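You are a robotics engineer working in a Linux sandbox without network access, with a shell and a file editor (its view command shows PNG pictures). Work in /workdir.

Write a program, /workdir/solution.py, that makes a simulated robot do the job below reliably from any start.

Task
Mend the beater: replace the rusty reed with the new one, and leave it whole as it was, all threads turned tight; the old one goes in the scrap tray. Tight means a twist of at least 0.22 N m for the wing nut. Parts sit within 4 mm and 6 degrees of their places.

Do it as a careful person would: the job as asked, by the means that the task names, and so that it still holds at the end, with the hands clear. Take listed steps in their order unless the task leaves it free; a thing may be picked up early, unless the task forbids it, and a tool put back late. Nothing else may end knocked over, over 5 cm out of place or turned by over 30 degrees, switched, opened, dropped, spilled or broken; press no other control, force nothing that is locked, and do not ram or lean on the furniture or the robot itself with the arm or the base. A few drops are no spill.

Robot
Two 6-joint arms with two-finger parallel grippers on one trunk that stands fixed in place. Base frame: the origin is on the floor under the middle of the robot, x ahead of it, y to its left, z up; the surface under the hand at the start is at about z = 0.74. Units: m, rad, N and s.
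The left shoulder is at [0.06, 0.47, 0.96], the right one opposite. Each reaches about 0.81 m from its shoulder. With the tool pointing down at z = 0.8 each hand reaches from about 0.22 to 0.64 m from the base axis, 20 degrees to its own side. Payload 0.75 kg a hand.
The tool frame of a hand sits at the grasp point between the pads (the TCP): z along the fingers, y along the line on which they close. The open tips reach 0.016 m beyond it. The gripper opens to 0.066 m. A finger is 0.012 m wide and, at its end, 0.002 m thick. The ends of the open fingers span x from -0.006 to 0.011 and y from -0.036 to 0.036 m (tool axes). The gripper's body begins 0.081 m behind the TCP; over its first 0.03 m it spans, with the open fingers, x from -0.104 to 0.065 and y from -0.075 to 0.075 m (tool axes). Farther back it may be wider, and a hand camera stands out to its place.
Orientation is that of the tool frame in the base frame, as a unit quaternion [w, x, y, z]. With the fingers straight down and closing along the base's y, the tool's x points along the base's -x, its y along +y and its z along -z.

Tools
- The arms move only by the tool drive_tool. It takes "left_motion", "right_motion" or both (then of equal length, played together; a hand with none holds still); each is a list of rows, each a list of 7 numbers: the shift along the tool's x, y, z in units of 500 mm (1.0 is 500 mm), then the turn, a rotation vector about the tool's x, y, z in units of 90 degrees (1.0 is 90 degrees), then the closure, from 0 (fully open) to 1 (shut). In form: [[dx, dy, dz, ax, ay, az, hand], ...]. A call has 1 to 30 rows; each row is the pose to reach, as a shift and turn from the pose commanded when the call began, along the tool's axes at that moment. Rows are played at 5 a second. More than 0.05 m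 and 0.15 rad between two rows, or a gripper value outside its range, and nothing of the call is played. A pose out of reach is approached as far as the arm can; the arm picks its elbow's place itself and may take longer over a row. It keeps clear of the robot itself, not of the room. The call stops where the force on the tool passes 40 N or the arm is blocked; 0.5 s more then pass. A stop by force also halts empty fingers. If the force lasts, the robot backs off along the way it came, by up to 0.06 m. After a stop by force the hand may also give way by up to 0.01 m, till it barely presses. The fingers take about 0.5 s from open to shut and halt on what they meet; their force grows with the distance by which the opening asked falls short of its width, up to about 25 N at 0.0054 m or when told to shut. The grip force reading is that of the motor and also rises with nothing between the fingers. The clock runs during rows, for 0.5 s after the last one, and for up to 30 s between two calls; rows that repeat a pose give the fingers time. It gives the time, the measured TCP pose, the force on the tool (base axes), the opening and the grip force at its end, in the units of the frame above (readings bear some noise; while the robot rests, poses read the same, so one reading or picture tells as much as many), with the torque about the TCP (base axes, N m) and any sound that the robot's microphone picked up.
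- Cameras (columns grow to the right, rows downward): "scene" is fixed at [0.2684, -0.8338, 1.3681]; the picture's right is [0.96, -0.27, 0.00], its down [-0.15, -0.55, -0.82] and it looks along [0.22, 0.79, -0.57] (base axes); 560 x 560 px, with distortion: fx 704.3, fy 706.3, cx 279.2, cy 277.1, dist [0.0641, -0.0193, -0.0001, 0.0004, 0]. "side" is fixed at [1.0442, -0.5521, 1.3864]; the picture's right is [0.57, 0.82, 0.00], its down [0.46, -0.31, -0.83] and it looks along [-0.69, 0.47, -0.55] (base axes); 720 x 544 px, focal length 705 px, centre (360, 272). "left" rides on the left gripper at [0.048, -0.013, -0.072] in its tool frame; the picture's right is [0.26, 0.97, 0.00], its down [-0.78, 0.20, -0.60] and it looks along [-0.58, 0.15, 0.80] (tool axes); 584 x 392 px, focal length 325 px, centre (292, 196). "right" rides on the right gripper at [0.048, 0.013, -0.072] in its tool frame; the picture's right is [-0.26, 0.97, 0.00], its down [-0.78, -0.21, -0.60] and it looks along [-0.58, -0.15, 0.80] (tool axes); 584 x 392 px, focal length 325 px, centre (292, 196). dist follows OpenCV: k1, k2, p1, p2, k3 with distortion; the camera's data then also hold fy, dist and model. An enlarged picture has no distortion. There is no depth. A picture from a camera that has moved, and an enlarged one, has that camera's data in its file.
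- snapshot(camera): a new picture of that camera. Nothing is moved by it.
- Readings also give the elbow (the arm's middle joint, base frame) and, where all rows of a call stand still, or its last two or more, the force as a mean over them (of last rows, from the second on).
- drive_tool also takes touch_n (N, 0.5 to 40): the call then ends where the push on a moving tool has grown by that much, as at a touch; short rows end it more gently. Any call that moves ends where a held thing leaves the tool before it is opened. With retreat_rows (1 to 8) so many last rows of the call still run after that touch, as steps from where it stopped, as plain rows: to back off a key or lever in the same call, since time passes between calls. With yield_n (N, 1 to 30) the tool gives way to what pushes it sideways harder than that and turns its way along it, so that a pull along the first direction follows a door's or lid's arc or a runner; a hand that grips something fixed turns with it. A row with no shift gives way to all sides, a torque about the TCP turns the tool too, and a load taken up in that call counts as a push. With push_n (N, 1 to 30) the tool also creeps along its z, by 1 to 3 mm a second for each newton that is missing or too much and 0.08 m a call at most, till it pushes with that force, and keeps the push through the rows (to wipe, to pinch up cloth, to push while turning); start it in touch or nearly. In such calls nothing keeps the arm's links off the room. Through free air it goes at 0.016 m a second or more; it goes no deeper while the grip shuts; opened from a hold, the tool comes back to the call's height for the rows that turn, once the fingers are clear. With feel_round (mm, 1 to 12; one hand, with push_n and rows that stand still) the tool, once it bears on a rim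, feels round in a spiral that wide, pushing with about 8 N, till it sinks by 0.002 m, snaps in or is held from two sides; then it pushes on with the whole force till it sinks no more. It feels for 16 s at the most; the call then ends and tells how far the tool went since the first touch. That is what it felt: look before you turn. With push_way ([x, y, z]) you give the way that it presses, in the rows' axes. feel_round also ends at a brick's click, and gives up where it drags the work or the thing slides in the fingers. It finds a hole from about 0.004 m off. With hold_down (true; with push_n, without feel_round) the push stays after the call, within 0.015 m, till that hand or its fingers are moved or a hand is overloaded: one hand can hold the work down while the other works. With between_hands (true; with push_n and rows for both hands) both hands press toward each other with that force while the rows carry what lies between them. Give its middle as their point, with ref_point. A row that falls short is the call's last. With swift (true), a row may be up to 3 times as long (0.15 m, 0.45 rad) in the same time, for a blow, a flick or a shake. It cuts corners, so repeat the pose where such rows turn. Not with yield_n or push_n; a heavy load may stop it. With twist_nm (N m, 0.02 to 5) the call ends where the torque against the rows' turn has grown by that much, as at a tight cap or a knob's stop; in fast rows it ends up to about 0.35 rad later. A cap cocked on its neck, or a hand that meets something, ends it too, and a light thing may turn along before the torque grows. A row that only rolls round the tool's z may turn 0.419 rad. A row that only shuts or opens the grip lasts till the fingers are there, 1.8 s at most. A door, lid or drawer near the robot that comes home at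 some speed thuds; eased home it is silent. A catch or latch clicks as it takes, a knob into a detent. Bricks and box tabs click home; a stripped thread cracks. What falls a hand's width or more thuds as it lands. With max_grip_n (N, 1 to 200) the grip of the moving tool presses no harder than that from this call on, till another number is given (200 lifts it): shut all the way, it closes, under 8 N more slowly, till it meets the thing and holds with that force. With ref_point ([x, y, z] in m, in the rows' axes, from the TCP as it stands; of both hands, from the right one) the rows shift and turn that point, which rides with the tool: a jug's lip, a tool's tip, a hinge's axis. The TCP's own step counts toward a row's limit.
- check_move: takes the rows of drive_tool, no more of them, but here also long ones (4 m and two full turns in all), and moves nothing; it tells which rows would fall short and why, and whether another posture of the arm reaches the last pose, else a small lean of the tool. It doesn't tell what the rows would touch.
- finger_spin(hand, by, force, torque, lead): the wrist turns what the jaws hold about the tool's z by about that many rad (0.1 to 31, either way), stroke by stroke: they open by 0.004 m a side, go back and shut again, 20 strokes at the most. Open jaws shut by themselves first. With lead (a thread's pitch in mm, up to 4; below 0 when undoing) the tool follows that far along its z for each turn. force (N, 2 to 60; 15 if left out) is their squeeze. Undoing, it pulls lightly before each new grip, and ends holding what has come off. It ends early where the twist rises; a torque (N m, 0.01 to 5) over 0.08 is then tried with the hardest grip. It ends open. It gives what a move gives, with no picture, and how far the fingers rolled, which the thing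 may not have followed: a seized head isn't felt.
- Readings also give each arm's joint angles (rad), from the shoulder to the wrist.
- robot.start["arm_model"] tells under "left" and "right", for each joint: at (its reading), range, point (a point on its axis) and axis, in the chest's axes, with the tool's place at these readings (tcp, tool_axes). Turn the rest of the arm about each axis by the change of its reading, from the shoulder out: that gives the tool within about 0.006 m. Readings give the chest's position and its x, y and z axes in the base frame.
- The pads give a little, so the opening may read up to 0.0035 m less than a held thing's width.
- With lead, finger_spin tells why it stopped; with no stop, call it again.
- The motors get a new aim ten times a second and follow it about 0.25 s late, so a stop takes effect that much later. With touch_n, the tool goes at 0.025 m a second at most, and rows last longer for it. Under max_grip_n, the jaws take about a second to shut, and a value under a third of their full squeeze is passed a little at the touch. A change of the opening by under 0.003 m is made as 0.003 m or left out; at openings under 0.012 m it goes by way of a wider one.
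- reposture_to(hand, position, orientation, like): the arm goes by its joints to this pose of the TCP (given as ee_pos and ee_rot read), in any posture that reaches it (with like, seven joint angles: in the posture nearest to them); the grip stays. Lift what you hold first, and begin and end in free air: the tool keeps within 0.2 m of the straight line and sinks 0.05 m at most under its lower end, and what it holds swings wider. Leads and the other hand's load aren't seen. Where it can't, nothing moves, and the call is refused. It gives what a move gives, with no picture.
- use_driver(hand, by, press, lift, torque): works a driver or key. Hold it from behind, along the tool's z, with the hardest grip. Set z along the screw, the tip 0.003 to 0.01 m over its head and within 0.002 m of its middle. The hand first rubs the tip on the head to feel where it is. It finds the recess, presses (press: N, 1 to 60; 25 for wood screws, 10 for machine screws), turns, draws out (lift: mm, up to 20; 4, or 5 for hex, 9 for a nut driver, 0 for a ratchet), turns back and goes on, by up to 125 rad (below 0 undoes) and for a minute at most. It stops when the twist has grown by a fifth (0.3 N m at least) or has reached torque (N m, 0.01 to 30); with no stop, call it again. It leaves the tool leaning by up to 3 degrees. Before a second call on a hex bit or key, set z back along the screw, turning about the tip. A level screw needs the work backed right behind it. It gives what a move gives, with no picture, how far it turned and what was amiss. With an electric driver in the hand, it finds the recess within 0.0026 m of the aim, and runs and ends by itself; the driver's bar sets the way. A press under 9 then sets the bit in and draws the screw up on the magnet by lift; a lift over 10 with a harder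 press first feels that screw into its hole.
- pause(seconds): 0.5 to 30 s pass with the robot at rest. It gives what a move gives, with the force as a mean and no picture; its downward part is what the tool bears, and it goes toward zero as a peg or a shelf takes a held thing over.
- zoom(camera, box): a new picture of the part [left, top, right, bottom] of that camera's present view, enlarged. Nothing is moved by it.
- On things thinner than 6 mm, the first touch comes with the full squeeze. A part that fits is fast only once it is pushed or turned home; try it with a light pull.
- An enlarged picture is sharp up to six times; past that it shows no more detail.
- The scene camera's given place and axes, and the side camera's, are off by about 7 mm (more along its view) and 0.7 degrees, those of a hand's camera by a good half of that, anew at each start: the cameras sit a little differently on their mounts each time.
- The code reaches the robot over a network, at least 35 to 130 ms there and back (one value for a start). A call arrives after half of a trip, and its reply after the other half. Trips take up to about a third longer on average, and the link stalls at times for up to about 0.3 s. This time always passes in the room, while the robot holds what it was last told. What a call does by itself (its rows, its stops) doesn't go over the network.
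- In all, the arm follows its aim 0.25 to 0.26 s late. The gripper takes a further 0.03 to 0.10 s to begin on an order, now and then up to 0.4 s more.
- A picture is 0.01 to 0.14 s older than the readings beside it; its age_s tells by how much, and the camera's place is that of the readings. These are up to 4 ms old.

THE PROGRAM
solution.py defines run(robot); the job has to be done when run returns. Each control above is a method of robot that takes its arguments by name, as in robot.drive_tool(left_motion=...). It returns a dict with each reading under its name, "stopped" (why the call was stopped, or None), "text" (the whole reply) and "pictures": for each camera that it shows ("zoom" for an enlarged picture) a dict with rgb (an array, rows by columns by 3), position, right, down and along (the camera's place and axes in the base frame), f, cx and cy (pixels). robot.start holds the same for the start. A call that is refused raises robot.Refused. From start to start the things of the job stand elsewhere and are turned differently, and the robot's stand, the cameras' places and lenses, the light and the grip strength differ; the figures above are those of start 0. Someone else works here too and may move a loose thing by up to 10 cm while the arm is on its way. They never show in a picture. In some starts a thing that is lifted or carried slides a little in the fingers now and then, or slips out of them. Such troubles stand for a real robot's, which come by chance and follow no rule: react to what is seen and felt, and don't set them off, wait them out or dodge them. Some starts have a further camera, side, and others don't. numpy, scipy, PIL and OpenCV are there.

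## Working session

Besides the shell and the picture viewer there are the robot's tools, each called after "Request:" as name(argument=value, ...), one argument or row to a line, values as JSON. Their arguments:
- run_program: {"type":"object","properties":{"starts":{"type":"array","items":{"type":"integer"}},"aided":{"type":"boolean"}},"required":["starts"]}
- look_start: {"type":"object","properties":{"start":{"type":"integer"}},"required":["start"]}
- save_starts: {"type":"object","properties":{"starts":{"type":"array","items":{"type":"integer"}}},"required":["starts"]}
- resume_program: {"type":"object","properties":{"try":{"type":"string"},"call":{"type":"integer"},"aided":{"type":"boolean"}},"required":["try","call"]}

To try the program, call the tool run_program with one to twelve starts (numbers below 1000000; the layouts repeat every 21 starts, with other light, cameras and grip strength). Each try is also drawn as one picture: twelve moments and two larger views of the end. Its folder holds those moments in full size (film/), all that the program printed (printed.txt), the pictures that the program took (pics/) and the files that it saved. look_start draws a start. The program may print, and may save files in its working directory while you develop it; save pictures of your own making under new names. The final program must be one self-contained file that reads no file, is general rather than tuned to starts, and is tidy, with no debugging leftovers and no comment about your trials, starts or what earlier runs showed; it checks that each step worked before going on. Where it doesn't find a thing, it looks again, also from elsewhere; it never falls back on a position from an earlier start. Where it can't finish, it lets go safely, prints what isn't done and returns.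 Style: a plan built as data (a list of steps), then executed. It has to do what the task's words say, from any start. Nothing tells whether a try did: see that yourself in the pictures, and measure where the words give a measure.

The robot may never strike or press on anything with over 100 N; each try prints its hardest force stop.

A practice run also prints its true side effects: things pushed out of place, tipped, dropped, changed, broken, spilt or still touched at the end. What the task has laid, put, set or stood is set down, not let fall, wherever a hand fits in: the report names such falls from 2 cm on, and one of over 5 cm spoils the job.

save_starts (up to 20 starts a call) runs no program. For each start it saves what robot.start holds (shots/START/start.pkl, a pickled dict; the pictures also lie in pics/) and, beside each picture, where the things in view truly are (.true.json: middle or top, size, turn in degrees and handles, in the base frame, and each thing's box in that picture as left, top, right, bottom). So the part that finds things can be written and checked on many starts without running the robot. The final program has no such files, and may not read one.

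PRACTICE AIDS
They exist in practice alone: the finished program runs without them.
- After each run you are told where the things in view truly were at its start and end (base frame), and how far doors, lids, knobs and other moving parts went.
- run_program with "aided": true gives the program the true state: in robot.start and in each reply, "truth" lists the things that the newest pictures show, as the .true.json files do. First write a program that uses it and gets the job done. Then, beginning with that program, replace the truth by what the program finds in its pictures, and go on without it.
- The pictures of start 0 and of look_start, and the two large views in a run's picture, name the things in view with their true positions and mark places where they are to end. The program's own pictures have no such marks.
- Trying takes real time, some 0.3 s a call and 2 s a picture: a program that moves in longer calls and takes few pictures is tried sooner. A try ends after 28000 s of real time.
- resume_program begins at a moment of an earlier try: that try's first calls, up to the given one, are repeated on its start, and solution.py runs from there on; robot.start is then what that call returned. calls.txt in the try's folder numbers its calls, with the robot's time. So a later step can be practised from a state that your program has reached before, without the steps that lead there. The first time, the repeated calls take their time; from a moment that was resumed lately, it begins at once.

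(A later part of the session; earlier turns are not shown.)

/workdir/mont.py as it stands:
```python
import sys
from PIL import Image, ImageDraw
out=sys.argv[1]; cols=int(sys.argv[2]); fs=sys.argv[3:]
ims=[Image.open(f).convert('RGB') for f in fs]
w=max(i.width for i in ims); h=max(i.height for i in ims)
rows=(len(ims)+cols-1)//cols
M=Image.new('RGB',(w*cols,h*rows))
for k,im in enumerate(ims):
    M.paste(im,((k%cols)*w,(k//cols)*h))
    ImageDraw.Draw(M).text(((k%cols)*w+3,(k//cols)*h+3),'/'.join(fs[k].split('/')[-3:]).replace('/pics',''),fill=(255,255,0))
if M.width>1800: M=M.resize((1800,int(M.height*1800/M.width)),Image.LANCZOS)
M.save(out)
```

Request:
run_program(
  starts=[210,211,212,214,216,220,222,225,228,116,133,135],
  aided=true,
)

```text
start 210: the program ran to its end; ended at 1332 s after 548 calls; force stops 0; side effects: none; picture: runs/029_start210/film.png
truly, at the start (base frame, m): new reed middle [0.488, -0.389, 0.795], turned -9.0 degrees; reed cap middle [0.51, -0.155, 0.863], turned -90.0 degrees; wing nut middle [0.51, -0.026, 0.885], turned -90.0 degrees; wing nut middle [0.51, -0.284, 0.885], turned -90.0 degrees; rusty reed middle [0.51, -0.155, 0.815], turned -90.0 degrees; scrap top [0.507, 0.128, 0.744], turned -93.0 degrees; reed block middle [0.488, -0.389, 0.754], turned -99.0 degrees; loom beater middle [0.51, -0.155, 0.813], turned -90.0 degrees; scrap tray middle [0.507, 0.128, 0.752], turned -93.0 degrees; star knob middle [0.49, 0.28, 0.75], turned -90.0 degrees; wick pin middle [0.591, 0.291, 0.811], turned -90.0 degrees
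truly, at the end (base frame, m): new reed middle [0.514, -0.164, 0.815], turned -90.0 degrees; reed cap middle [0.514, -0.164, 0.863], turned -90.0 degrees; wing nut middle [0.514, -0.035, 0.885], turned -117.0 degrees; wing nut middle [0.513, -0.293, 0.885], turned -118.0 degrees; rusty reed middle [0.508, 0.115, 0.75], turned -3.0 degrees; scrap top [0.507, 0.128, 0.744], turned -93.0 degrees; wick bar middle [0.37, 0.385, 0.746], turned -90.0 degrees; wick pin middle [0.591, 0.339, 0.811], turned -90.0 degrees; reed block middle [0.488, -0.389, 0.754], turned -98.0 degrees; wick pin middle [0.591, 0.291, 0.811], turned -90.0 degrees; star knob middle [0.49, 0.35, 0.75], turned -90.0 degrees; star knob middle [0.49, 0.28, 0.75], turned -90.0 degrees; mould base middle [0.485, 0.525, 0.806], turned -90.0 degrees
DONE

start 211: the program ran to its end; ended at 1337 s after 532 calls; force stops 0; side effects: none; picture: runs/029_start211/film.png
truly, at the start (base frame, m): new reed middle [0.469, -0.307, 0.795], turned -4.0 degrees; reed cap middle [0.51, -0.105, 0.863], turned -90.0 degrees; wing nut middle [0.51, 0.024, 0.885], turned -90.0 degrees; wing nut middle [0.51, -0.234, 0.885], turned -90.0 degrees; rusty reed middle [0.51, -0.105, 0.815], turned -90.0 degrees; scrap top [0.49, 0.18, 0.744], turned -104.0 degrees; scrap tray middle [0.49, 0.18, 0.752], turned -104.0 degrees; reed block middle [0.469, -0.307, 0.754], turned -94.0 degrees; loom beater middle [0.51, -0.105, 0.813], turned -90.0 degrees; star knob middle [0.49, 0.33, 0.75], turned -90.0 degrees; wick pin middle [0.591, 0.341, 0.811], turned -90.0 degrees; wick pin middle [0.591, 0.389, 0.811], turned -90.0 degrees; star knob middle [0.49, 0.4, 0.75], turned -90.0 degrees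; wick bar middle [0.37, 0.435, 0.746], turned -90.0 degrees
truly, at the end (base frame, m): new reed middle [0.522, -0.118, 0.815], turned 88.0 degrees; reed cap middle [0.521, -0.119, 0.863], turned -92.0 degrees; wing nut middle [0.525, 0.009, 0.885], turned -119.0 degrees; wing nut middle [0.517, -0.249, 0.885], turned -146.0 degrees; rusty reed middle [0.498, 0.193, 0.75], turned -14.0 degrees; scrap top [0.49, 0.18, 0.744], turned -104.0 degrees; wick bar middle [0.37, 0.435, 0.746], turned -90.0 degrees; wick pin middle [0.591, 0.389, 0.811], turned -90.0 degrees; wick pin middle [0.591, 0.341, 0.811], turned -90.0 degrees; reed block middle [0.469, -0.307, 0.754], turned -94.0 degrees; star knob middle [0.49, 0.4, 0.75], turned -90.0 degrees; star knob middle [0.49, 0.33, 0.75], turned -90.0 degrees; mould base middle [0.485, 0.575, 0.806], turned -90.0 degrees
DONE

start 212: the program ran to its end; ended at 1338 s after 497 calls; force stops 0; side effects: none; picture: runs/029_start212/film.png
truly, at the start (base frame, m): new reed middle [0.542, -0.35, 0.795], turned -6.0 degrees; reed cap middle [0.46, -0.105, 0.863], turned -90.0 degrees; wing nut middle [0.46, 0.024, 0.885], turned -90.0 degrees; wing nut middle [0.46, -0.234, 0.885], turned -90.0 degrees; rusty reed middle [0.46, -0.105, 0.815], turned -90.0 degrees; scrap top [0.464, 0.159, 0.744], turned -78.0 degrees; scrap tray middle [0.464, 0.159, 0.752], turned -78.0 degrees; loom beater middle [0.46, -0.105, 0.813], turned -90.0 degrees; wick pin middle [0.541, 0.341, 0.811], turned -90.0 degrees; star knob middle [0.44, 0.33, 0.75], turned -90.0 degrees; wick pin middle [0.541, 0.389, 0.811], turned -90.0 degrees; star knob middle [0.44, 0.4, 0.75], turned -90.0 degrees; pin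 block middle [0.54, 0.365, 0.762], turned -90.0 degrees; wick bar middle [0.32, 0.435, 0.746], turned -90.0 degrees
truly, at the end (base frame, m): new reed middle [0.464, -0.107, 0.815], turned -91.0 degrees; reed cap middle [0.464, -0.108, 0.863], turned -91.0 degrees; wing nut middle [0.465, 0.02, 0.885], turned -117.0 degrees; wing nut middle [0.462, -0.238, 0.885], turned -31.0 degrees; rusty reed middle [0.465, 0.172, 0.75], turned 13.0 degrees; scrap top [0.464, 0.159, 0.744], turned -78.0 degrees; wick pin middle [0.541, 0.389, 0.811], turned -90.0 degrees; wick pin middle [0.541, 0.341, 0.811], turned -90.0 degrees; wick bar middle [0.32, 0.435, 0.746], turned -90.0 degrees; star knob middle [0.44, 0.4, 0.75], turned -90.0 degrees; star knob middle [0.44, 0.33, 0.75], turned -90.0 degrees; pin block middle [0.54, 0.365, 0.762], turned -90.0 degrees; mould base middle [0.435, 0.575, 0.806], turned -90.0 degrees; reed block middle [0.542, -0.351, 0.754], turned -96.0 degrees
DONE

start 214: the program ran to its end; ended at 1401 s after 573 calls; force stops 0; side effects: none; picture: runs/029_start214/film.png
truly, at the start (base frame, m): new reed middle [0.463, -0.26, 0.795], turned -2.0 degrees; reed cap middle [0.46, -0.055, 0.863], turned -90.0 degrees; wing nut middle [0.46, 0.074, 0.885], turned -90.0 degrees; wing nut middle [0.46, -0.184, 0.885], turned -90.0 degrees; rusty reed middle [0.46, -0.055, 0.815], turned -90.0 degrees; scrap top [0.4, 0.225, 0.744], turned -73.0 degrees; scrap tray middle [0.4, 0.225, 0.752], turned -73.0 degrees; loom beater middle [0.46, -0.055, 0.813], turned -90.0 degrees; wick pin middle [0.541, 0.391, 0.811], turned -90.0 degrees; star knob middle [0.44, 0.38, 0.75], turned -90.0 degrees; reed block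 middle [0.463, -0.26, 0.754], turned -92.0 degrees; wick pin middle [0.541, 0.439, 0.811], turned -90.0 degrees; star knob middle [0.44, 0.45, 0.75], turned -90.0 degrees; pin block middle [0.54, 0.415, 0.762], turned -90.0 degrees; wick bar middle [0.32, 0.485, 0.746], turned -90.0 degrees
truly, at the end (base frame, m): new reed middle [0.47, -0.061, 0.815], turned -91.0 degrees; reed cap middle [0.47, -0.062, 0.863], turned -91.0 degrees; wing nut middle [0.472, 0.067, 0.885], turned -122.0 degrees; wing nut middle [0.467, -0.191, 0.885], turned -122.0 degrees; rusty reed middle [0.398, 0.239, 0.75], turned 17.0 degrees; scrap top [0.4, 0.225, 0.744], turned -73.0 degrees; wick pin middle [0.541, 0.391, 0.811], turned -90.0 degrees; wick pin middle [0.541, 0.439, 0.811], turned -90.0 degrees; wick bar middle [0.32, 0.485, 0.746], turned -90.0 degrees; star knob middle [0.44, 0.38, 0.75], turned -90.0 degrees; star knob middle [0.44, 0.45, 0.75], turned -90.0 degrees; scrap tray middle [0.4, 0.225, 0.752], turned -73.0 degrees; reed block middle [0.463, -0.26, 0.754], turned -91.0 degrees; pin block middle [0.54, 0.415, 0.762], turned -90.0 degrees
DONE

start 216: the program ran to its end; ended at 1229 s after 490 calls; force stops 0; side effects: none; picture: runs/029_start216/film.png
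truly, at the start (base frame, m): new reed middle [0.47, -0.188, 0.795], turned -10.0 degrees; reed cap middle [0.41, 0.045, 0.863], turned -90.0 degrees; wing nut middle [0.41, 0.174, 0.885], turned -90.0 degrees; wing nut middle [0.41, -0.084, 0.885], turned -90.0 degrees; rusty reed middle [0.41, 0.045, 0.815], turned -90.0 degrees; scrap top [0.425, 0.321, 0.744], turned -101.0 degrees; loom beater middle [0.41, 0.045, 0.813], turned -90.0 degrees; reed block middle [0.47, -0.188, 0.754], turned -100.0 degrees; scrap tray middle [0.425, 0.321, 0.752], turned -101.0 degrees; wick pin middle [0.491, 0.491, 0.811], turned -90.0 degrees
truly, at the end (base frame, m): new reed middle [0.409, 0.043, 0.815], turned 89.0 degrees; reed cap middle [0.409, 0.043, 0.863], turned 89.0 degrees; wing nut middle [0.412, 0.172, 0.885], turned -120.0 degrees; wing nut middle [0.406, -0.086, 0.885], turned -121.0 degrees; rusty reed middle [0.422, 0.308, 0.75], turned -11.0 degrees; scrap top [0.425, 0.321, 0.744], turned -101.0 degrees; wick pin middle [0.491, 0.491, 0.811], turned -90.0 degrees; wick pin middle [0.491, 0.539, 0.811], turned -90.0 degrees; star knob middle [0.39, 0.48, 0.75], turned -90.0 degrees; scrap tray middle [0.425, 0.321, 0.752], turned -101.0 degrees; star knob middle [0.39, 0.55, 0.75], turned -90.0 degrees; wick bar middle [0.27, 0.585, 0.746], turned -90.0 degrees; pin block middle [0.49, 0.515, 0.762], turned -90.0 degrees; reed block middle [0.469, -0.188, 0.754], turned -100.0 degrees
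Trying to put the cap back: the cap has been moved.
DONE

start 220: the program ran to its end; ended at 1328 s after 538 calls; force stops 0; side effects: none; picture: runs/029_start220/film.png
truly, at the start (base frame, m): new reed middle [0.387, -0.343, 0.795], turned -7.0 degrees; reed cap middle [0.46, -0.105, 0.863], turned -90.0 degrees; wing nut middle [0.46, 0.024, 0.885], turned -90.0 degrees; wing nut middle [0.46, -0.234, 0.885], turned -90.0 degrees; rusty reed middle [0.46, -0.105, 0.815], turned -90.0 degrees; scrap top [0.403, 0.139, 0.744], turned -97.0 degrees; scrap tray middle [0.403, 0.139, 0.752], turned -97.0 degrees; loom beater middle [0.46, -0.105, 0.813], turned -90.0 degrees; reed block middle [0.387, -0.343, 0.754], turned -97.0 degrees; wick pin middle [0.541, 0.341, 0.811], turned -90.0 degrees; star knob middle [0.44, 0.33, 0.75], turned -90.0 degrees; wick pin middle [0.541, 0.389, 0.811], turned -90.0 degrees; star knob middle [0.44, 0.4, 0.75], turned -90.0 degrees; pin block middle [0.54, 0.365, 0.762], turned -90.0 degrees; beater leaflet middle [0.736, -0.079, 0.873], turned -88.0 degrees
truly, at the end (base frame, m): new reed middle [0.471, -0.118, 0.815], turned 89.0 degrees; reed cap middle [0.471, -0.12, 0.863], turned 89.0 degrees; wing nut middle [0.472, 0.01, 0.885], turned -115.0 degrees; wing nut middle [0.469, -0.248, 0.885], turned -116.0 degrees; rusty reed middle [0.408, 0.152, 0.75], turned 173.0 degrees; scrap top [0.403, 0.139, 0.744], turned -97.0 degrees; wick pin middle [0.541, 0.389, 0.811], turned -90.0 degrees; wick pin middle [0.541, 0.341, 0.811], turned -90.0 degrees; wick bar middle [0.32, 0.435, 0.746], turned -90.0 degrees; reed block middle [0.387, -0.343, 0.754], turned -97.0 degrees; star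 knob middle [0.44, 0.4, 0.75], turned -90.0 degrees; star knob middle [0.44, 0.33, 0.75], turned -90.0 degrees; pin block middle [0.54, 0.365, 0.762], turned -90.0 degrees; mould base middle [0.435, 0.575, 0.806], turned -90.0 degrees; scrap tray middle [0.403, 0.139, 0.752], turned -97.0 degrees
Trying to screw the right nut on tight: the right nut does not get tight.
DONE

start 222: the program ran to its end; ended at 1463 s after 585 calls; force stops 0; side effects: none; picture: runs/029_start222/film.png
truly, at the start (base frame, m): new reed middle [0.441, -0.158, 0.795], turned -5.0 degrees; reed cap middle [0.46, 0.045, 0.863], turned -90.0 degrees; wing nut middle [0.46, 0.174, 0.885], turned -90.0 degrees; wing nut middle [0.46, -0.084, 0.885], turned -90.0 degrees; rusty reed middle [0.46, 0.045, 0.815], turned -90.0 degrees; scrap top [0.484, 0.319, 0.744], turned -88.0 degrees; scrap tray middle [0.484, 0.319, 0.752], turned -88.0 degrees; reed block middle [0.441, -0.158, 0.754], turned -95.0 degrees; loom beater middle [0.46, 0.045, 0.813], turned -90.0 degrees; wick pin middle [0.541, 0.491, 0.811], turned -90.0 degrees; star knob middle [0.44, 0.48, 0.75], turned -90.0 degrees; wick pin middle [0.541, 0.539, 0.811], turned -90.0 degrees; star knob middle [0.44, 0.55, 0.75], turned -90.0 degrees; pin block middle [0.54, 0.515, 0.762], turned -90.0 degrees
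truly, at the end (base frame, m): new reed middle [0.461, 0.047, 0.815], turned -90.0 degrees; reed cap middle [0.461, 0.047, 0.863], turned -90.0 degrees; wing nut middle [0.461, 0.175, 0.885], turned -104.0 degrees; wing nut middle [0.462, -0.083, 0.885], turned -121.0 degrees; rusty reed middle [0.487, 0.306, 0.75], turned 2.0 degrees; scrap top [0.484, 0.319, 0.744], turned -88.0 degrees; wick pin middle [0.541, 0.491, 0.811], turned -90.0 degrees; wick pin middle [0.541, 0.539, 0.811], turned -90.0 degrees; star knob middle [0.44, 0.48, 0.75], turned -90.0 degrees; wick bar middle [0.32, 0.585, 0.746], turned -90.0 degrees; scrap tray middle [0.484, 0.319, 0.752], turned -88.0 degrees; star knob middle [0.44, 0.55, 0.75], turned -90.0 degrees; reed block middle [0.441, -0.158, 0.754], turned -95.0 degrees; pin block middle [0.54, 0.515, 0.762], turned -90.0 degrees
DONE

start 225: the program ran to its end; ended at 1371 s after 526 calls; force stops 0; side effects: none; picture: runs/029_start225/film.png
truly, at the start (base frame, m): new reed middle [0.381, -0.193, 0.795], turned -8.0 degrees; reed cap middle [0.46, 0.045, 0.863], turned -90.0 degrees; wing nut middle [0.46, 0.174, 0.885], turned -90.0 degrees; wing nut middle [0.46, -0.084, 0.885], turned -90.0 degrees; rusty reed middle [0.46, 0.045, 0.815], turned -90.0 degrees; scrap top [0.427, 0.318, 0.744], turned -99.0 degrees; reed block middle [0.381, -0.193, 0.754], turned -98.0 degrees; loom beater middle [0.46, 0.045, 0.813], turned -90.0 degrees; scrap tray middle [0.427, 0.318, 0.752], turned -99.0 degrees
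truly, at the end (base frame, m): new reed middle [0.472, 0.055, 0.815], turned -89.0 degrees; reed cap middle [0.472, 0.055, 0.863], turned -89.0 degrees; wing nut middle [0.47, 0.184, 0.885], turned -116.0 degrees; wing nut middle [0.474, -0.074, 0.885], turned -116.0 degrees; rusty reed middle [0.428, 0.303, 0.75], turned -9.0 degrees; scrap top [0.428, 0.317, 0.744], turned -99.0 degrees; wick pin middle [0.541, 0.491, 0.811], turned -90.0 degrees; scrap tray middle [0.428, 0.317, 0.752], turned -99.0 degrees; wick pin middle [0.541, 0.539, 0.811], turned -90.0 degrees; star knob middle [0.44, 0.48, 0.75], turned -90.0 degrees; reed block middle [0.381, -0.192, 0.754], turned -99.0 degrees; wick bar middle [0.32, 0.585, 0.746], turned -90.0 degrees; pin block middle [0.54, 0.515, 0.762], turned -90.0 degrees
Trying to screw the right nut on tight: the beater has been moved.
Trying to screw the left nut on tight: the left nut is not where it was.
DONE

start 228: the program ran to its end; ended at 1285 s after 507 calls; force stops 0; side effects: none; picture: runs/029_start228/film.png
truly, at the start (base frame, m): new reed middle [0.367, -0.22, 0.795], turned 2.0 degrees; reed cap middle [0.41, -0.005, 0.863], turned -90.0 degrees; wing nut middle [0.41, 0.124, 0.885], turned -90.0 degrees; wing nut middle [0.41, -0.134, 0.885], turned -90.0 degrees; rusty reed middle [0.41, -0.005, 0.815], turned -90.0 degrees; scrap top [0.428, 0.286, 0.744], turned -89.0 degrees; reed block middle [0.367, -0.22, 0.754], turned -88.0 degrees; loom beater middle [0.41, -0.005, 0.813], turned -90.0 degrees; scrap tray middle [0.428, 0.286, 0.752], turned -89.0 degrees; wick pin middle [0.491, 0.441, 0.811], turned -90.0 degrees; beater leaflet middle [0.644, -0.021, 0.873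], turned -96.0 degrees; star knob middle [0.39, 0.43, 0.75], turned -90.0 degrees; wick pin middle [0.491, 0.489, 0.811], turned -90.0 degrees
truly, at the end (base frame, m): new reed middle [0.422, -0.013, 0.815], turned -92.0 degrees; reed cap middle [0.422, -0.015, 0.863], turned -92.0 degrees; wing nut middle [0.426, 0.115, 0.885], turned -119.0 degrees; wing nut middle [0.417, -0.143, 0.885], turned -119.0 degrees; rusty reed middle [0.445, 0.359, 0.76], turned 2.0 degrees; scrap top [0.428, 0.276, 0.744], turned -88.0 degrees; wick pin middle [0.491, 0.441, 0.811], turned -90.0 degrees; wick pin middle [0.491, 0.489, 0.811], turned -90.0 degrees; star knob middle [0.39, 0.43, 0.75], turned -90.0 degrees; star knob middle [0.39, 0.5, 0.75], turned -90.0 degrees; wick bar middle [0.27, 0.535, 0.746], turned -90.0 degrees; scrap tray middle [0.428, 0.276, 0.752], turned -88.0 degrees; reed block middle [0.367, -0.22, 0.754], turned -89.0 degrees; pin block middle [0.49, 0.465, 0.762], turned -90.0 degrees
Trying to lay the rusty reed in the tray: the scrap tray has been moved.
Trying to lay the rusty reed in the tray: the scrap tray has been moved.
Trying to lay the rusty reed in the tray: the scrap tray has been moved.
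DONE

start 116: the program ran to its end; ended at 1317 s after 533 calls; force stops 0; side effects: none; picture: runs/029_start116/film.png
truly, at the start (base frame, m): new reed middle [0.44, -0.293, 0.795], turned -3.0 degrees; reed cap middle [0.46, -0.055, 0.863], turned -90.0 degrees; wing nut middle [0.46, 0.074, 0.885], turned -90.0 degrees; wing nut middle [0.46, -0.184, 0.885], turned -90.0 degrees; rusty reed middle [0.46, -0.055, 0.815], turned -90.0 degrees; scrap top [0.406, 0.228, 0.744], turned -104.0 degrees; loom beater middle [0.46, -0.055, 0.813], turned -90.0 degrees; reed block middle [0.44, -0.293, 0.754], turned -93.0 degrees; scrap tray middle [0.406, 0.228, 0.752], turned -104.0 degrees
truly, at the end (base frame, m): new reed middle [0.467, -0.06, 0.815], turned 90.0 degrees; reed cap middle [0.468, -0.059, 0.863], turned -90.0 degrees; wing nut middle [0.468, 0.069, 0.885], turned -118.0 degrees; wing nut middle [0.467, -0.189, 0.885], turned -118.0 degrees; rusty reed middle [0.405, 0.215, 0.75], turned -14.0 degrees; scrap top [0.406, 0.228, 0.744], turned -104.0 degrees; wick pin middle [0.541, 0.391, 0.811], turned -90.0 degrees; wick bar middle [0.32, 0.485, 0.746], turned -90.0 degrees; star knob middle [0.44, 0.38, 0.75], turned -90.0 degrees; reed block middle [0.44, -0.294, 0.754], turned -93.0 degrees; star knob middle [0.44, 0.45, 0.75], turned -90.0 degrees; scrap tray middle [0.406, 0.228, 0.752], turned -104.0 degrees; pin block middle [0.54, 0.415, 0.762], turned -90.0 degrees
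Trying to put the cap back: the cap has been moved.
DONE

start 133: the program ran to its end; ended at 1348 s after 515 calls; force stops 0; side effects: none; picture: runs/029_start133/film.png
truly, at the start (base frame, m): new reed middle [0.406, -0.181, 0.795], turned 19.0 degrees; reed cap middle [0.41, 0.045, 0.863], turned -90.0 degrees; wing nut middle [0.41, 0.174, 0.885], turned -90.0 degrees; wing nut middle [0.41, -0.084, 0.885], turned -90.0 degrees; rusty reed middle [0.41, 0.045, 0.815], turned -90.0 degrees; scrap top [0.419, 0.336, 0.744], turned -70.0 degrees; reed block middle [0.406, -0.181, 0.754], turned -71.0 degrees; scrap tray middle [0.419, 0.336, 0.752], turned -70.0 degrees; loom beater middle [0.41, 0.045, 0.813], turned -90.0 degrees; wick pin middle [0.491, 0.491, 0.811], turned -90.0 degrees; star knob middle [0.39, 0.48, 0.75], turned -90.0 degrees; wick pin middle [0.491, 0.539, 0.811], turned -90.0 degrees; beater leaflet middle [0.699, 0.104, 0.873], turned -93.0 degrees; pin block middle [0.49, 0.515, 0.762], turned -90.0 degrees; star knob middle [0.39, 0.55, 0.75], turned -90.0 degrees
truly, at the end (base frame, m): new reed middle [0.407, 0.047, 0.815], turned 92.0 degrees; reed cap middle [0.407, 0.048, 0.863], turned 92.0 degrees; wing nut middle [0.402, 0.177, 0.885], turned -116.0 degrees; wing nut middle [0.411, -0.081, 0.885], turned -119.0 degrees; rusty reed middle [0.418, 0.351, 0.75], turned 20.0 degrees; scrap top [0.419, 0.336, 0.744], turned -70.0 degrees; wick pin middle [0.491, 0.491, 0.811], turned -90.0 degrees; wick pin middle [0.491, 0.539, 0.811], turned -90.0 degrees; star knob middle [0.39, 0.48, 0.75], turned -90.0 degrees; scrap tray middle [0.419, 0.336, 0.752], turned -70.0 degrees; star knob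 middle [0.39, 0.55, 0.75], turned -90.0 degrees; wick bar middle [0.27, 0.585, 0.746], turned -90.0 degrees; pin block middle [0.49, 0.515, 0.762], turned -90.0 degrees; reed block middle [0.405, -0.18, 0.754], turned -70.0 degrees
DONE

start 135: the program ran to its end; ended at 1360 s after 517 calls; force stops 0; side effects: none; picture: runs/029_start135/film.png
truly, at the start (base frame, m): new reed middle [0.402, -0.4, 0.795], turned 2.0 degrees; reed cap middle [0.46, -0.155, 0.863], turned -90.0 degrees; wing nut middle [0.46, -0.026, 0.885], turned -90.0 degrees; wing nut middle [0.46, -0.284, 0.885], turned -90.0 degrees; rusty reed middle [0.46, -0.155, 0.815], turned -90.0 degrees; scrap top [0.415, 0.11, 0.744], turned -102.0 degrees; reed block middle [0.402, -0.4, 0.754], turned -88.0 degrees; scrap tray middle [0.415, 0.11, 0.752], turned -102.0 degrees; loom beater middle [0.46, -0.155, 0.813], turned -90.0 degrees; star knob middle [0.44, 0.28, 0.75], turned -90.0 degrees; wick pin middle [0.541, 0.291, 0.811], turned -90.0 degrees
truly, at the end (base frame, m): new reed middle [0.471, -0.167, 0.815], turned -90.0 degrees; reed cap middle [0.472, -0.166, 0.863], turned -90.0 degrees; wing nut middle [0.471, -0.037, 0.885], turned -174.0 degrees; wing nut middle [0.471, -0.295, 0.885], turned -122.0 degrees; rusty reed middle [0.419, 0.123, 0.75], turned -12.0 degrees; scrap top [0.415, 0.11, 0.744], turned -102.0 degrees; wick bar middle [0.32, 0.385, 0.746], turned -90.0 degrees; wick pin middle [0.541, 0.339, 0.811], turned -90.0 degrees; reed block middle [0.402, -0.4, 0.754], turned -88.0 degrees; wick pin middle [0.541, 0.291, 0.811], turned -90.0 degrees; star knob middle [0.44, 0.35, 0.75], turned -90.0 degrees; star knob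 middle [0.44, 0.28, 0.75], turned -90.0 degrees; mould base middle [0.435, 0.525, 0.806], turned -90.0 degrees; pin block middle [0.54, 0.315, 0.762], turned -90.0 degrees; loom beater middle [0.471, -0.166, 0.813], turned -90.0 degrees
DONE
```

```bash
cd /workdir; export OMP_NUM_THREADS=1 OPENBLAS_NUM_THREADS=1; grep -n "TROUBLE\|STOP" runs/029_*/trace.txt | grep -v "stroke\|twist\|torque" | cut -c1-200; grep tray runs/029_start228/sees.txt; python dev/tw2.py runs/029_* | cut -c1-200; python dev/slips.py runs/029_* | cut -c1-260
```

```text
runs/029_start116/trace.txt:86:295 TROUBLE ('the cap has been moved',) fit_cap>take>lift_out>reach_for>confirm
runs/029_start216/trace.txt:78:258 TROUBLE ('the cap has been moved',) fit_cap>take>lift_out>reach_for>confirm
runs/029_start220/trace.txt:141:412 TROUBLE ('the right nut does not get tight',) <module>>run>carry_out><lambda>>screw_on
runs/029_start225/trace.txt:118:396 TROUBLE ('the beater has been moved',) carry_out><lambda>>screw_on>recentre>confirm
runs/029_start225/trace.txt:138:449 TROUBLE ('the left nut is not where it was',) <lambda>>screw_on>fit>confirm>miss
runs/029_start228/trace.txt:48:208 TROUBLE ('the scrap tray has been moved',) <module>>run>carry_out>scrap_reed>confirm
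runs/029_start228/trace.txt:49:215 TROUBLE ('the scrap tray has been moved',) <module>>run>carry_out>scrap_reed>confirm
runs/029_start228/trace.txt:50:222 TROUBLE ('the scrap tray has been moved',) <module>>run>carry_out>scrap_reed>confirm
see0037_020 left  scrap tray ok=True n=143 share=0.95 surprise=10.0 moved=[-1.9  -2.04 -2.03 -0.32  0.3   0.44] prior=[1.66 1.38 1.08 0.21 0.21 0.25] 0.1s
see0207_078 right scrap tray ok=True n=55 share=0.94 surprise=13.1 moved=[ 6.32 16.09 -5.58 -0.38  0.43  0.39] prior=[22.06 22.04  1.65  0.19  0.18  7.  ] 0.6s
see0214_079 right scrap tray ok=True n=78 share=0.82 surprise=7.3 moved=[ -0.92 -14.49  -4.28  -0.22   0.37   0.15] prior=[22.08 22.08  1.75  0.18  0.18  7.01] 0.7s
see0221_080 right scrap tray ok=True n=54 share=0.93 surprise=10.5 moved=[-2.44 12.   -2.67 -0.09  0.28 -0.27] prior=[4.82 4.9  1.68 0.18 0.18 1.44] 0.5s
see0228_081 right scrap tray ok=True n=76 share=0.86 surprise=10.7 moved=[  0.15 -11.82  -3.98  -0.27   0.27   0.22] prior=[4.84 4.84 1.67 0.18 0.18 1.43] 0.8s
start116 r g 24.6 hub [-2.1  1.9  9.5] tilt [-0.   1.3] 0.29/0 0.28/0 0.35/0 0.39/1
start116 l g 24.8 hub [-1.2 -0.3  7.5] tilt [-1.4 -1.6] 0.22/0 0.30/-0 0.32/0 0.37/0
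start133 r g 32.7 hub [-1.   0.7  9. ] tilt [-1.   1.7] 0.19/0 0.26/-0 0.31/0 0.33/0
start133 r g 26.6 hub [-0.4 -1.2  5.7] tilt [ 1.3 -2. ] 0.32/0 0.35/0 0.28/2 0.38/3
start133 l g 33.1 hub [-2.8 -0.7  6.9] tilt [-1.5 -0.2] 0.16/0 0.20/-1 0.25/-1 0.40/0 0.41/0
start135 r g 24.5 hub [-0.1  1.2  9. ] tilt [-1.1  0.5] 0.24/0 0.30/0 0.27/1 0.33/4
start135 r g 24.9 hub [ 0.9 -0.5  4.9] tilt [ 0.9 -0.9] 0.35/0 0.44/2 0.39/4
start135 l g 25.4 hub [-2.4 -0.1  6.1] tilt [-0.8 -0.2] 0.22/0 0.25/-1 0.28/-0 0.32/-0 0.42/1
start210 r g 27.0 hub [ 0.1  0.6 10.2] tilt [-1.5  1.5] 0.15/0 0.15/0 0.17/1 0.26/1 0.34/1 0.39/1
start210 l g 32.9 hub [-1.4 -2.2  5.9] tilt [-0.5 -1.1] 0.20/0 0.26/-0 0.30/-1 0.39/0
start211 r g 22.2 hub [-1.   2.7  8.8] tilt [0.  1.3] 0.22/0 0.27/0 0.28/2 0.34/3
start211 r g 26.8 hub [ 1.4 -1.5  6. ] tilt [ 0.2 -1.3] 0.41/0 0.38/0 0.48/0
start211 l g 27.4 hub [-2.5  0.2  7.7] tilt [-1.8 -0.3] 0.21/0 0.27/0 0.28/0 0.37/1
start212 r g 26.1 hub [-1.7 -2.9  6.5] tilt [ 0.5 -0.3] 0.19/0 0.19/-1 0.31/-1 0.34/-1 0.38/1
start212 l g 31.9 hub [0.5 1.6 3.2] tilt [ 0.7 -1.5] 0.05/0 0.04/-0 0.07/-0 0.03/0 0.15/0 0.10/0
start212 l g 33.1 hub [-0.7  0.6  3.5] tilt [0.9 1.1] 0.19/0 0.19/-0 0.26/0 0.29/-0 0.37/-0
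start214 r g 25.8 hub [-1.2  0.8  3.7] tilt [0.3 0.6] 0.26/0 0.26/-0 0.33/0 0.34/2
start214 r g 25.6 hub [ 1.4 -1.1  5.5] tilt [-0.  -0.7] 0.37/0 0.45/2 0.35/6
start214 l g 31.5 hub [ 0.2 -0.8  6.6] tilt [-0.3 -0.6] 0.21/0 0.30/0 0.32/0 0.35/-0
start214 l g 26.1 hub [ 0.1 -1.   4.9] tilt [-0.3 -0.5] 0.31/0 0.40/1 0.29/4 0.29/7
start214 l g 26.7 hub [-0.2  0.1  5.5] tilt [-0.5 -0.7] 0.32/0 0.39/2
start216 r g 32.7 hub [-2.8  1.9  7.5] tilt [-1.5  1.9] 0.19/0 0.28/-1 0.26/-1 0.34/-0
start216 r g 26.6 hub [ 1.  -0.7  4.4] tilt [ 1.3 -2.3] 0.29/0 0.29/-1 0.36/1
start216 l g 26.8 hub [-1.5  0.4  7.8] tilt [-1.5 -0.7] 0.20/0 0.30/1 0.33/0 0.34/1
start216 l g 27.0 hub [-0.5  0.1  5.2] tilt [-1.7 -0.8] 0.35/0 0.38/2 0.42/5
start220 r g 32.1 hub [-1.2  2.5  2.2] tilt [ 0.6 -0.4] 0.24/0 0.18/-1 0.25/-0 0.22/0 0.23/-0 0.22/0
start220 r g 32.5 hub [-0.4 -1.2  6.4] tilt [-0.1  0.1] 0.08/0 0.03/1 0.10/1 -0.01/1 0.14/1 0.10/1
start220 r g 27.0 hub [ 0.  -0.2  6.4] tilt [-0.3 -0.1] 0.11/0 -0.00/0 0.02/0 0.01/1 0.10/1 0.09/0
start220 r g 26.4 hub [-0.8 -0.1  6.4] tilt [-0.1  0.1] 0.12/0 0.10/-1 0.10/-0 0.06/-0 0.10/-0 0.13/-1
start220 r g 26.4 hub [-0.8 -0.4  6.9] tilt [-0.3  0.2] 0.09/0 0.07/-0 0.10/0 0.09/1 0.07/1 0.11/0
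start220 r g 26.4 hub [-1.5  0.2  4.7] tilt [0.  0.1] 0.29/0 0.32/0 0.38/1
start220 l g 33.0 hub [-1.9  0.   7.5] tilt [-1.3 -0.3] 0.20/0 0.27/-0 0.29/0 0.38/0
start222 r g 23.2 hub [ 0.3 -1.4  8.4] tilt [ 0.4 -1.7] 0.15/0 0.32/-0 0.31/-0 0.35/-0 0.34/0
start222 r g 28.8 hub [ 2.5 -1.4  6.5] tilt [ 0.4 -1.6] 0.27/0 0.44/1 0.50/1
start222 l g 23.7 hub [-2.   0.5  6.5] tilt [-0.8 -0.6] 0.19/0 0.31/-0 0.30/0 0.35/0
start222 l g 22.8 hub [-1.1  0.3  5.4] tilt [-0.9 -0.7] 0.33/0 0.40/1 0.39/5
start225 r g 29.5 hub [-5.1  3.3  4.1] tilt [-0.9  1.3] 0.14/0 0.20/1 0.33/1 0.32/0 0.34/1
start225 r g 32.7 hub [-1.5  2.3  6.8] tilt [-0.8  0.5] 0.21/0 0.29/1 0.31/0 0.40/0
start225 l g 27.3 hub [-2.8  0.1  6.7] tilt [-2.7 -0.7] 0.18/0 0.22/0 0.30/0 0.30/1 0.39/1
start228 r g 19.2 hub [-4.8  2.5  7.5] tilt [0.6 0.8] 0.26/0 0.27/-0 0.32/0 0.38/1
start228 l g 24.0 hub [-2.1  0.6  7.4] tilt [-1.1 -0. ] 0.30/0 0.27/-0 0.31/0 0.37/0
029_start116 grip26 231r w reed z857-943 d[-2. -1. -5.] w7>6 tilt1
029_start133 grip34 165l ng nut z931-790 d[11. -4. -1.] w39>39 tilt2; 222r w reed z858-946 d[6. 1. 1.] w7>7 tilt0; 298l ed cap z804-923 d[-12.   2.  -0.] w34>34 tilt0; 438l ng nut z788-932 d[12.  1.  0.] w38>38 tilt3; 439l ng nut z932-926 d[-6. -5. -0.] w38>38
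029_start135 grip32 
029_start210 grip34 190l y reed z839-945 d[ 2. -1. 10.] w7>9 tilt4; 209r w reed z856-944 d[  2.  -2. -15.] w7>4 tilt1
029_start211 grip28 
029_start212 grip34 
029_start214 grip33 202r ed cap z914-787 d[ 2. -1.  4.] w34>34 tilt1; 219l y reed z939-853 d[-10.   1.  -1.] w7>7 tilt19; 307r ed cap z906-905 d[ 1. -0.  4.] w34>34 tilt0
029_start216 grip34 201r w reed z855-937 d[-1.  2. -5.] w7>7 tilt0
029_start220 grip34 200l y reed z954-855 d[-13. -16. -10.] w7>7 tilt8; 262r ed cap z800-918 d[10.  0. -1.] w33>33 tilt0; 440l ng nut z788-931 d[ 8.  9. -1.] w37>37 tilt2
029_start222 grip30 119r ng nut z899-930 d[ 1.  1. -1.] w38>37 tilt4; 221l y reed z942-882 d[ 7. -1.  1.] w7>7 tilt19; 478l ng nut z786-912 d[-13.  -6.  -1.] w37>37 tilt2
029_start225 grip34 216l y reed z842-947 d[ 1.  1. 11.] w7>10 tilt3
029_start228 grip25 
```

```bash
cd /workdir; python mont.py /tmp/m1.png 3 $(grep tray runs/029_start228/sees.txt | tail -n +4 | awk '{print "runs/029_start228/"$1".jpg"}'); grep -h "tray" runs/029_start*/sees.txt | awk '$1>"see0100"' | cut -c1-150
```

```text
see0214_081 left  scrap tray ok=True n=17 share=1.00 surprise=0.8 moved=[-0.42 -1.02 -0.08 -0.05  0.04  0.03] prior=[1.33 1.23 0.67 0.14 0.18 0.21] 0.
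see0205_077 right scrap tray ok=True n=98 share=0.93 surprise=2.7 moved=[-0.97  2.55 -2.49 -0.21  0.1  -0.23] prior=[4.74 4.67 1.79 0.21 0.2  1.42] 0.
see0222_081 right scrap tray ok=True n=80 share=0.75 surprise=8.2 moved=[-0.2   0.09 -2.76 -0.28  0.13  0.05] prior=[1.54 1.64 1.21 0.17 0.17 0.19] 0.
see0193_079 left  scrap tray ok=True n=41 share=1.00 surprise=4.1 moved=[ 0.85 -1.61  1.41 -0.2  -0.12 -0.  ] prior=[1.12 1.07 0.83 0.16 0.19 0.17] 0.
see0227_081 right scrap tray ok=True n=67 share=0.94 surprise=6.9 moved=[ 0.49  0.9  -3.31 -0.31  0.22 -0.38] prior=[4.64 4.58 1.32 0.17 0.17 1.41] 0.
see0209_080 left  scrap tray ok=True n=16 share=1.00 surprise=1.4 moved=[-0.35  1.41 -0.41  0.13  0.09  0.02] prior=[1.13 1.28 0.75 0.2  0.18 0.22] 0.
see0222_081 right scrap tray ok=True n=72 share=0.95 surprise=5.5 moved=[ 1.53  3.7  -2.9  -0.23  0.16  0.29] prior=[4.66 4.66 1.52 0.18 0.18 1.41] 0.
see0185_077 left  scrap tray ok=True n=16 share=1.00 surprise=0.1 moved=[ 0.12  0.18  0.06  0.02 -0.02  0.01] prior=[1.22 0.97 0.65 0.15 0.18 0.19] 0.
see0201_081 left  scrap tray ok=True n=45 share=1.00 surprise=2.0 moved=[ 0.05  2.58 -0.91  0.12  0.01  0.03] prior=[4.54 4.58 0.69 0.18 0.18 1.41] 0.
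see0223_080 left  scrap tray ok=True n=31 share=0.97 surprise=0.6 moved=[ 0.27  0.75  0.18  0.06 -0.05 -0.02] prior=[1.17 1.05 0.7  0.15 0.17 0.19] 0.
see0219_081 left  scrap tray ok=True n=15 share=1.00 surprise=0.6 moved=[ 0.32  0.97  0.09  0.04 -0.05 -0.02] prior=[1.32 1.27 0.66 0.15 0.18 0.21] 0.
see0207_078 right scrap tray ok=True n=55 share=0.94 surprise=13.1 moved=[ 6.32 16.09 -5.58 -0.38  0.43  0.39] prior=[22.06 22.04  1.65  0.19  0.18  7
see0214_079 right scrap tray ok=True n=78 share=0.82 surprise=7.3 moved=[ -0.92 -14.49  -4.28  -0.22   0.37   0.15] prior=[22.08 22.08  1.75  0.18  0.
see0221_080 right scrap tray ok=True n=54 share=0.93 surprise=10.5 moved=[-2.44 12.   -2.67 -0.09  0.28 -0.27] prior=[4.82 4.9  1.68 0.18 0.18 1.44] 0
see0228_081 right scrap tray ok=True n=76 share=0.86 surprise=10.7 moved=[  0.15 -11.82  -3.98  -0.27   0.27   0.22] prior=[4.84 4.84 1.67 0.18 0.18 1
```

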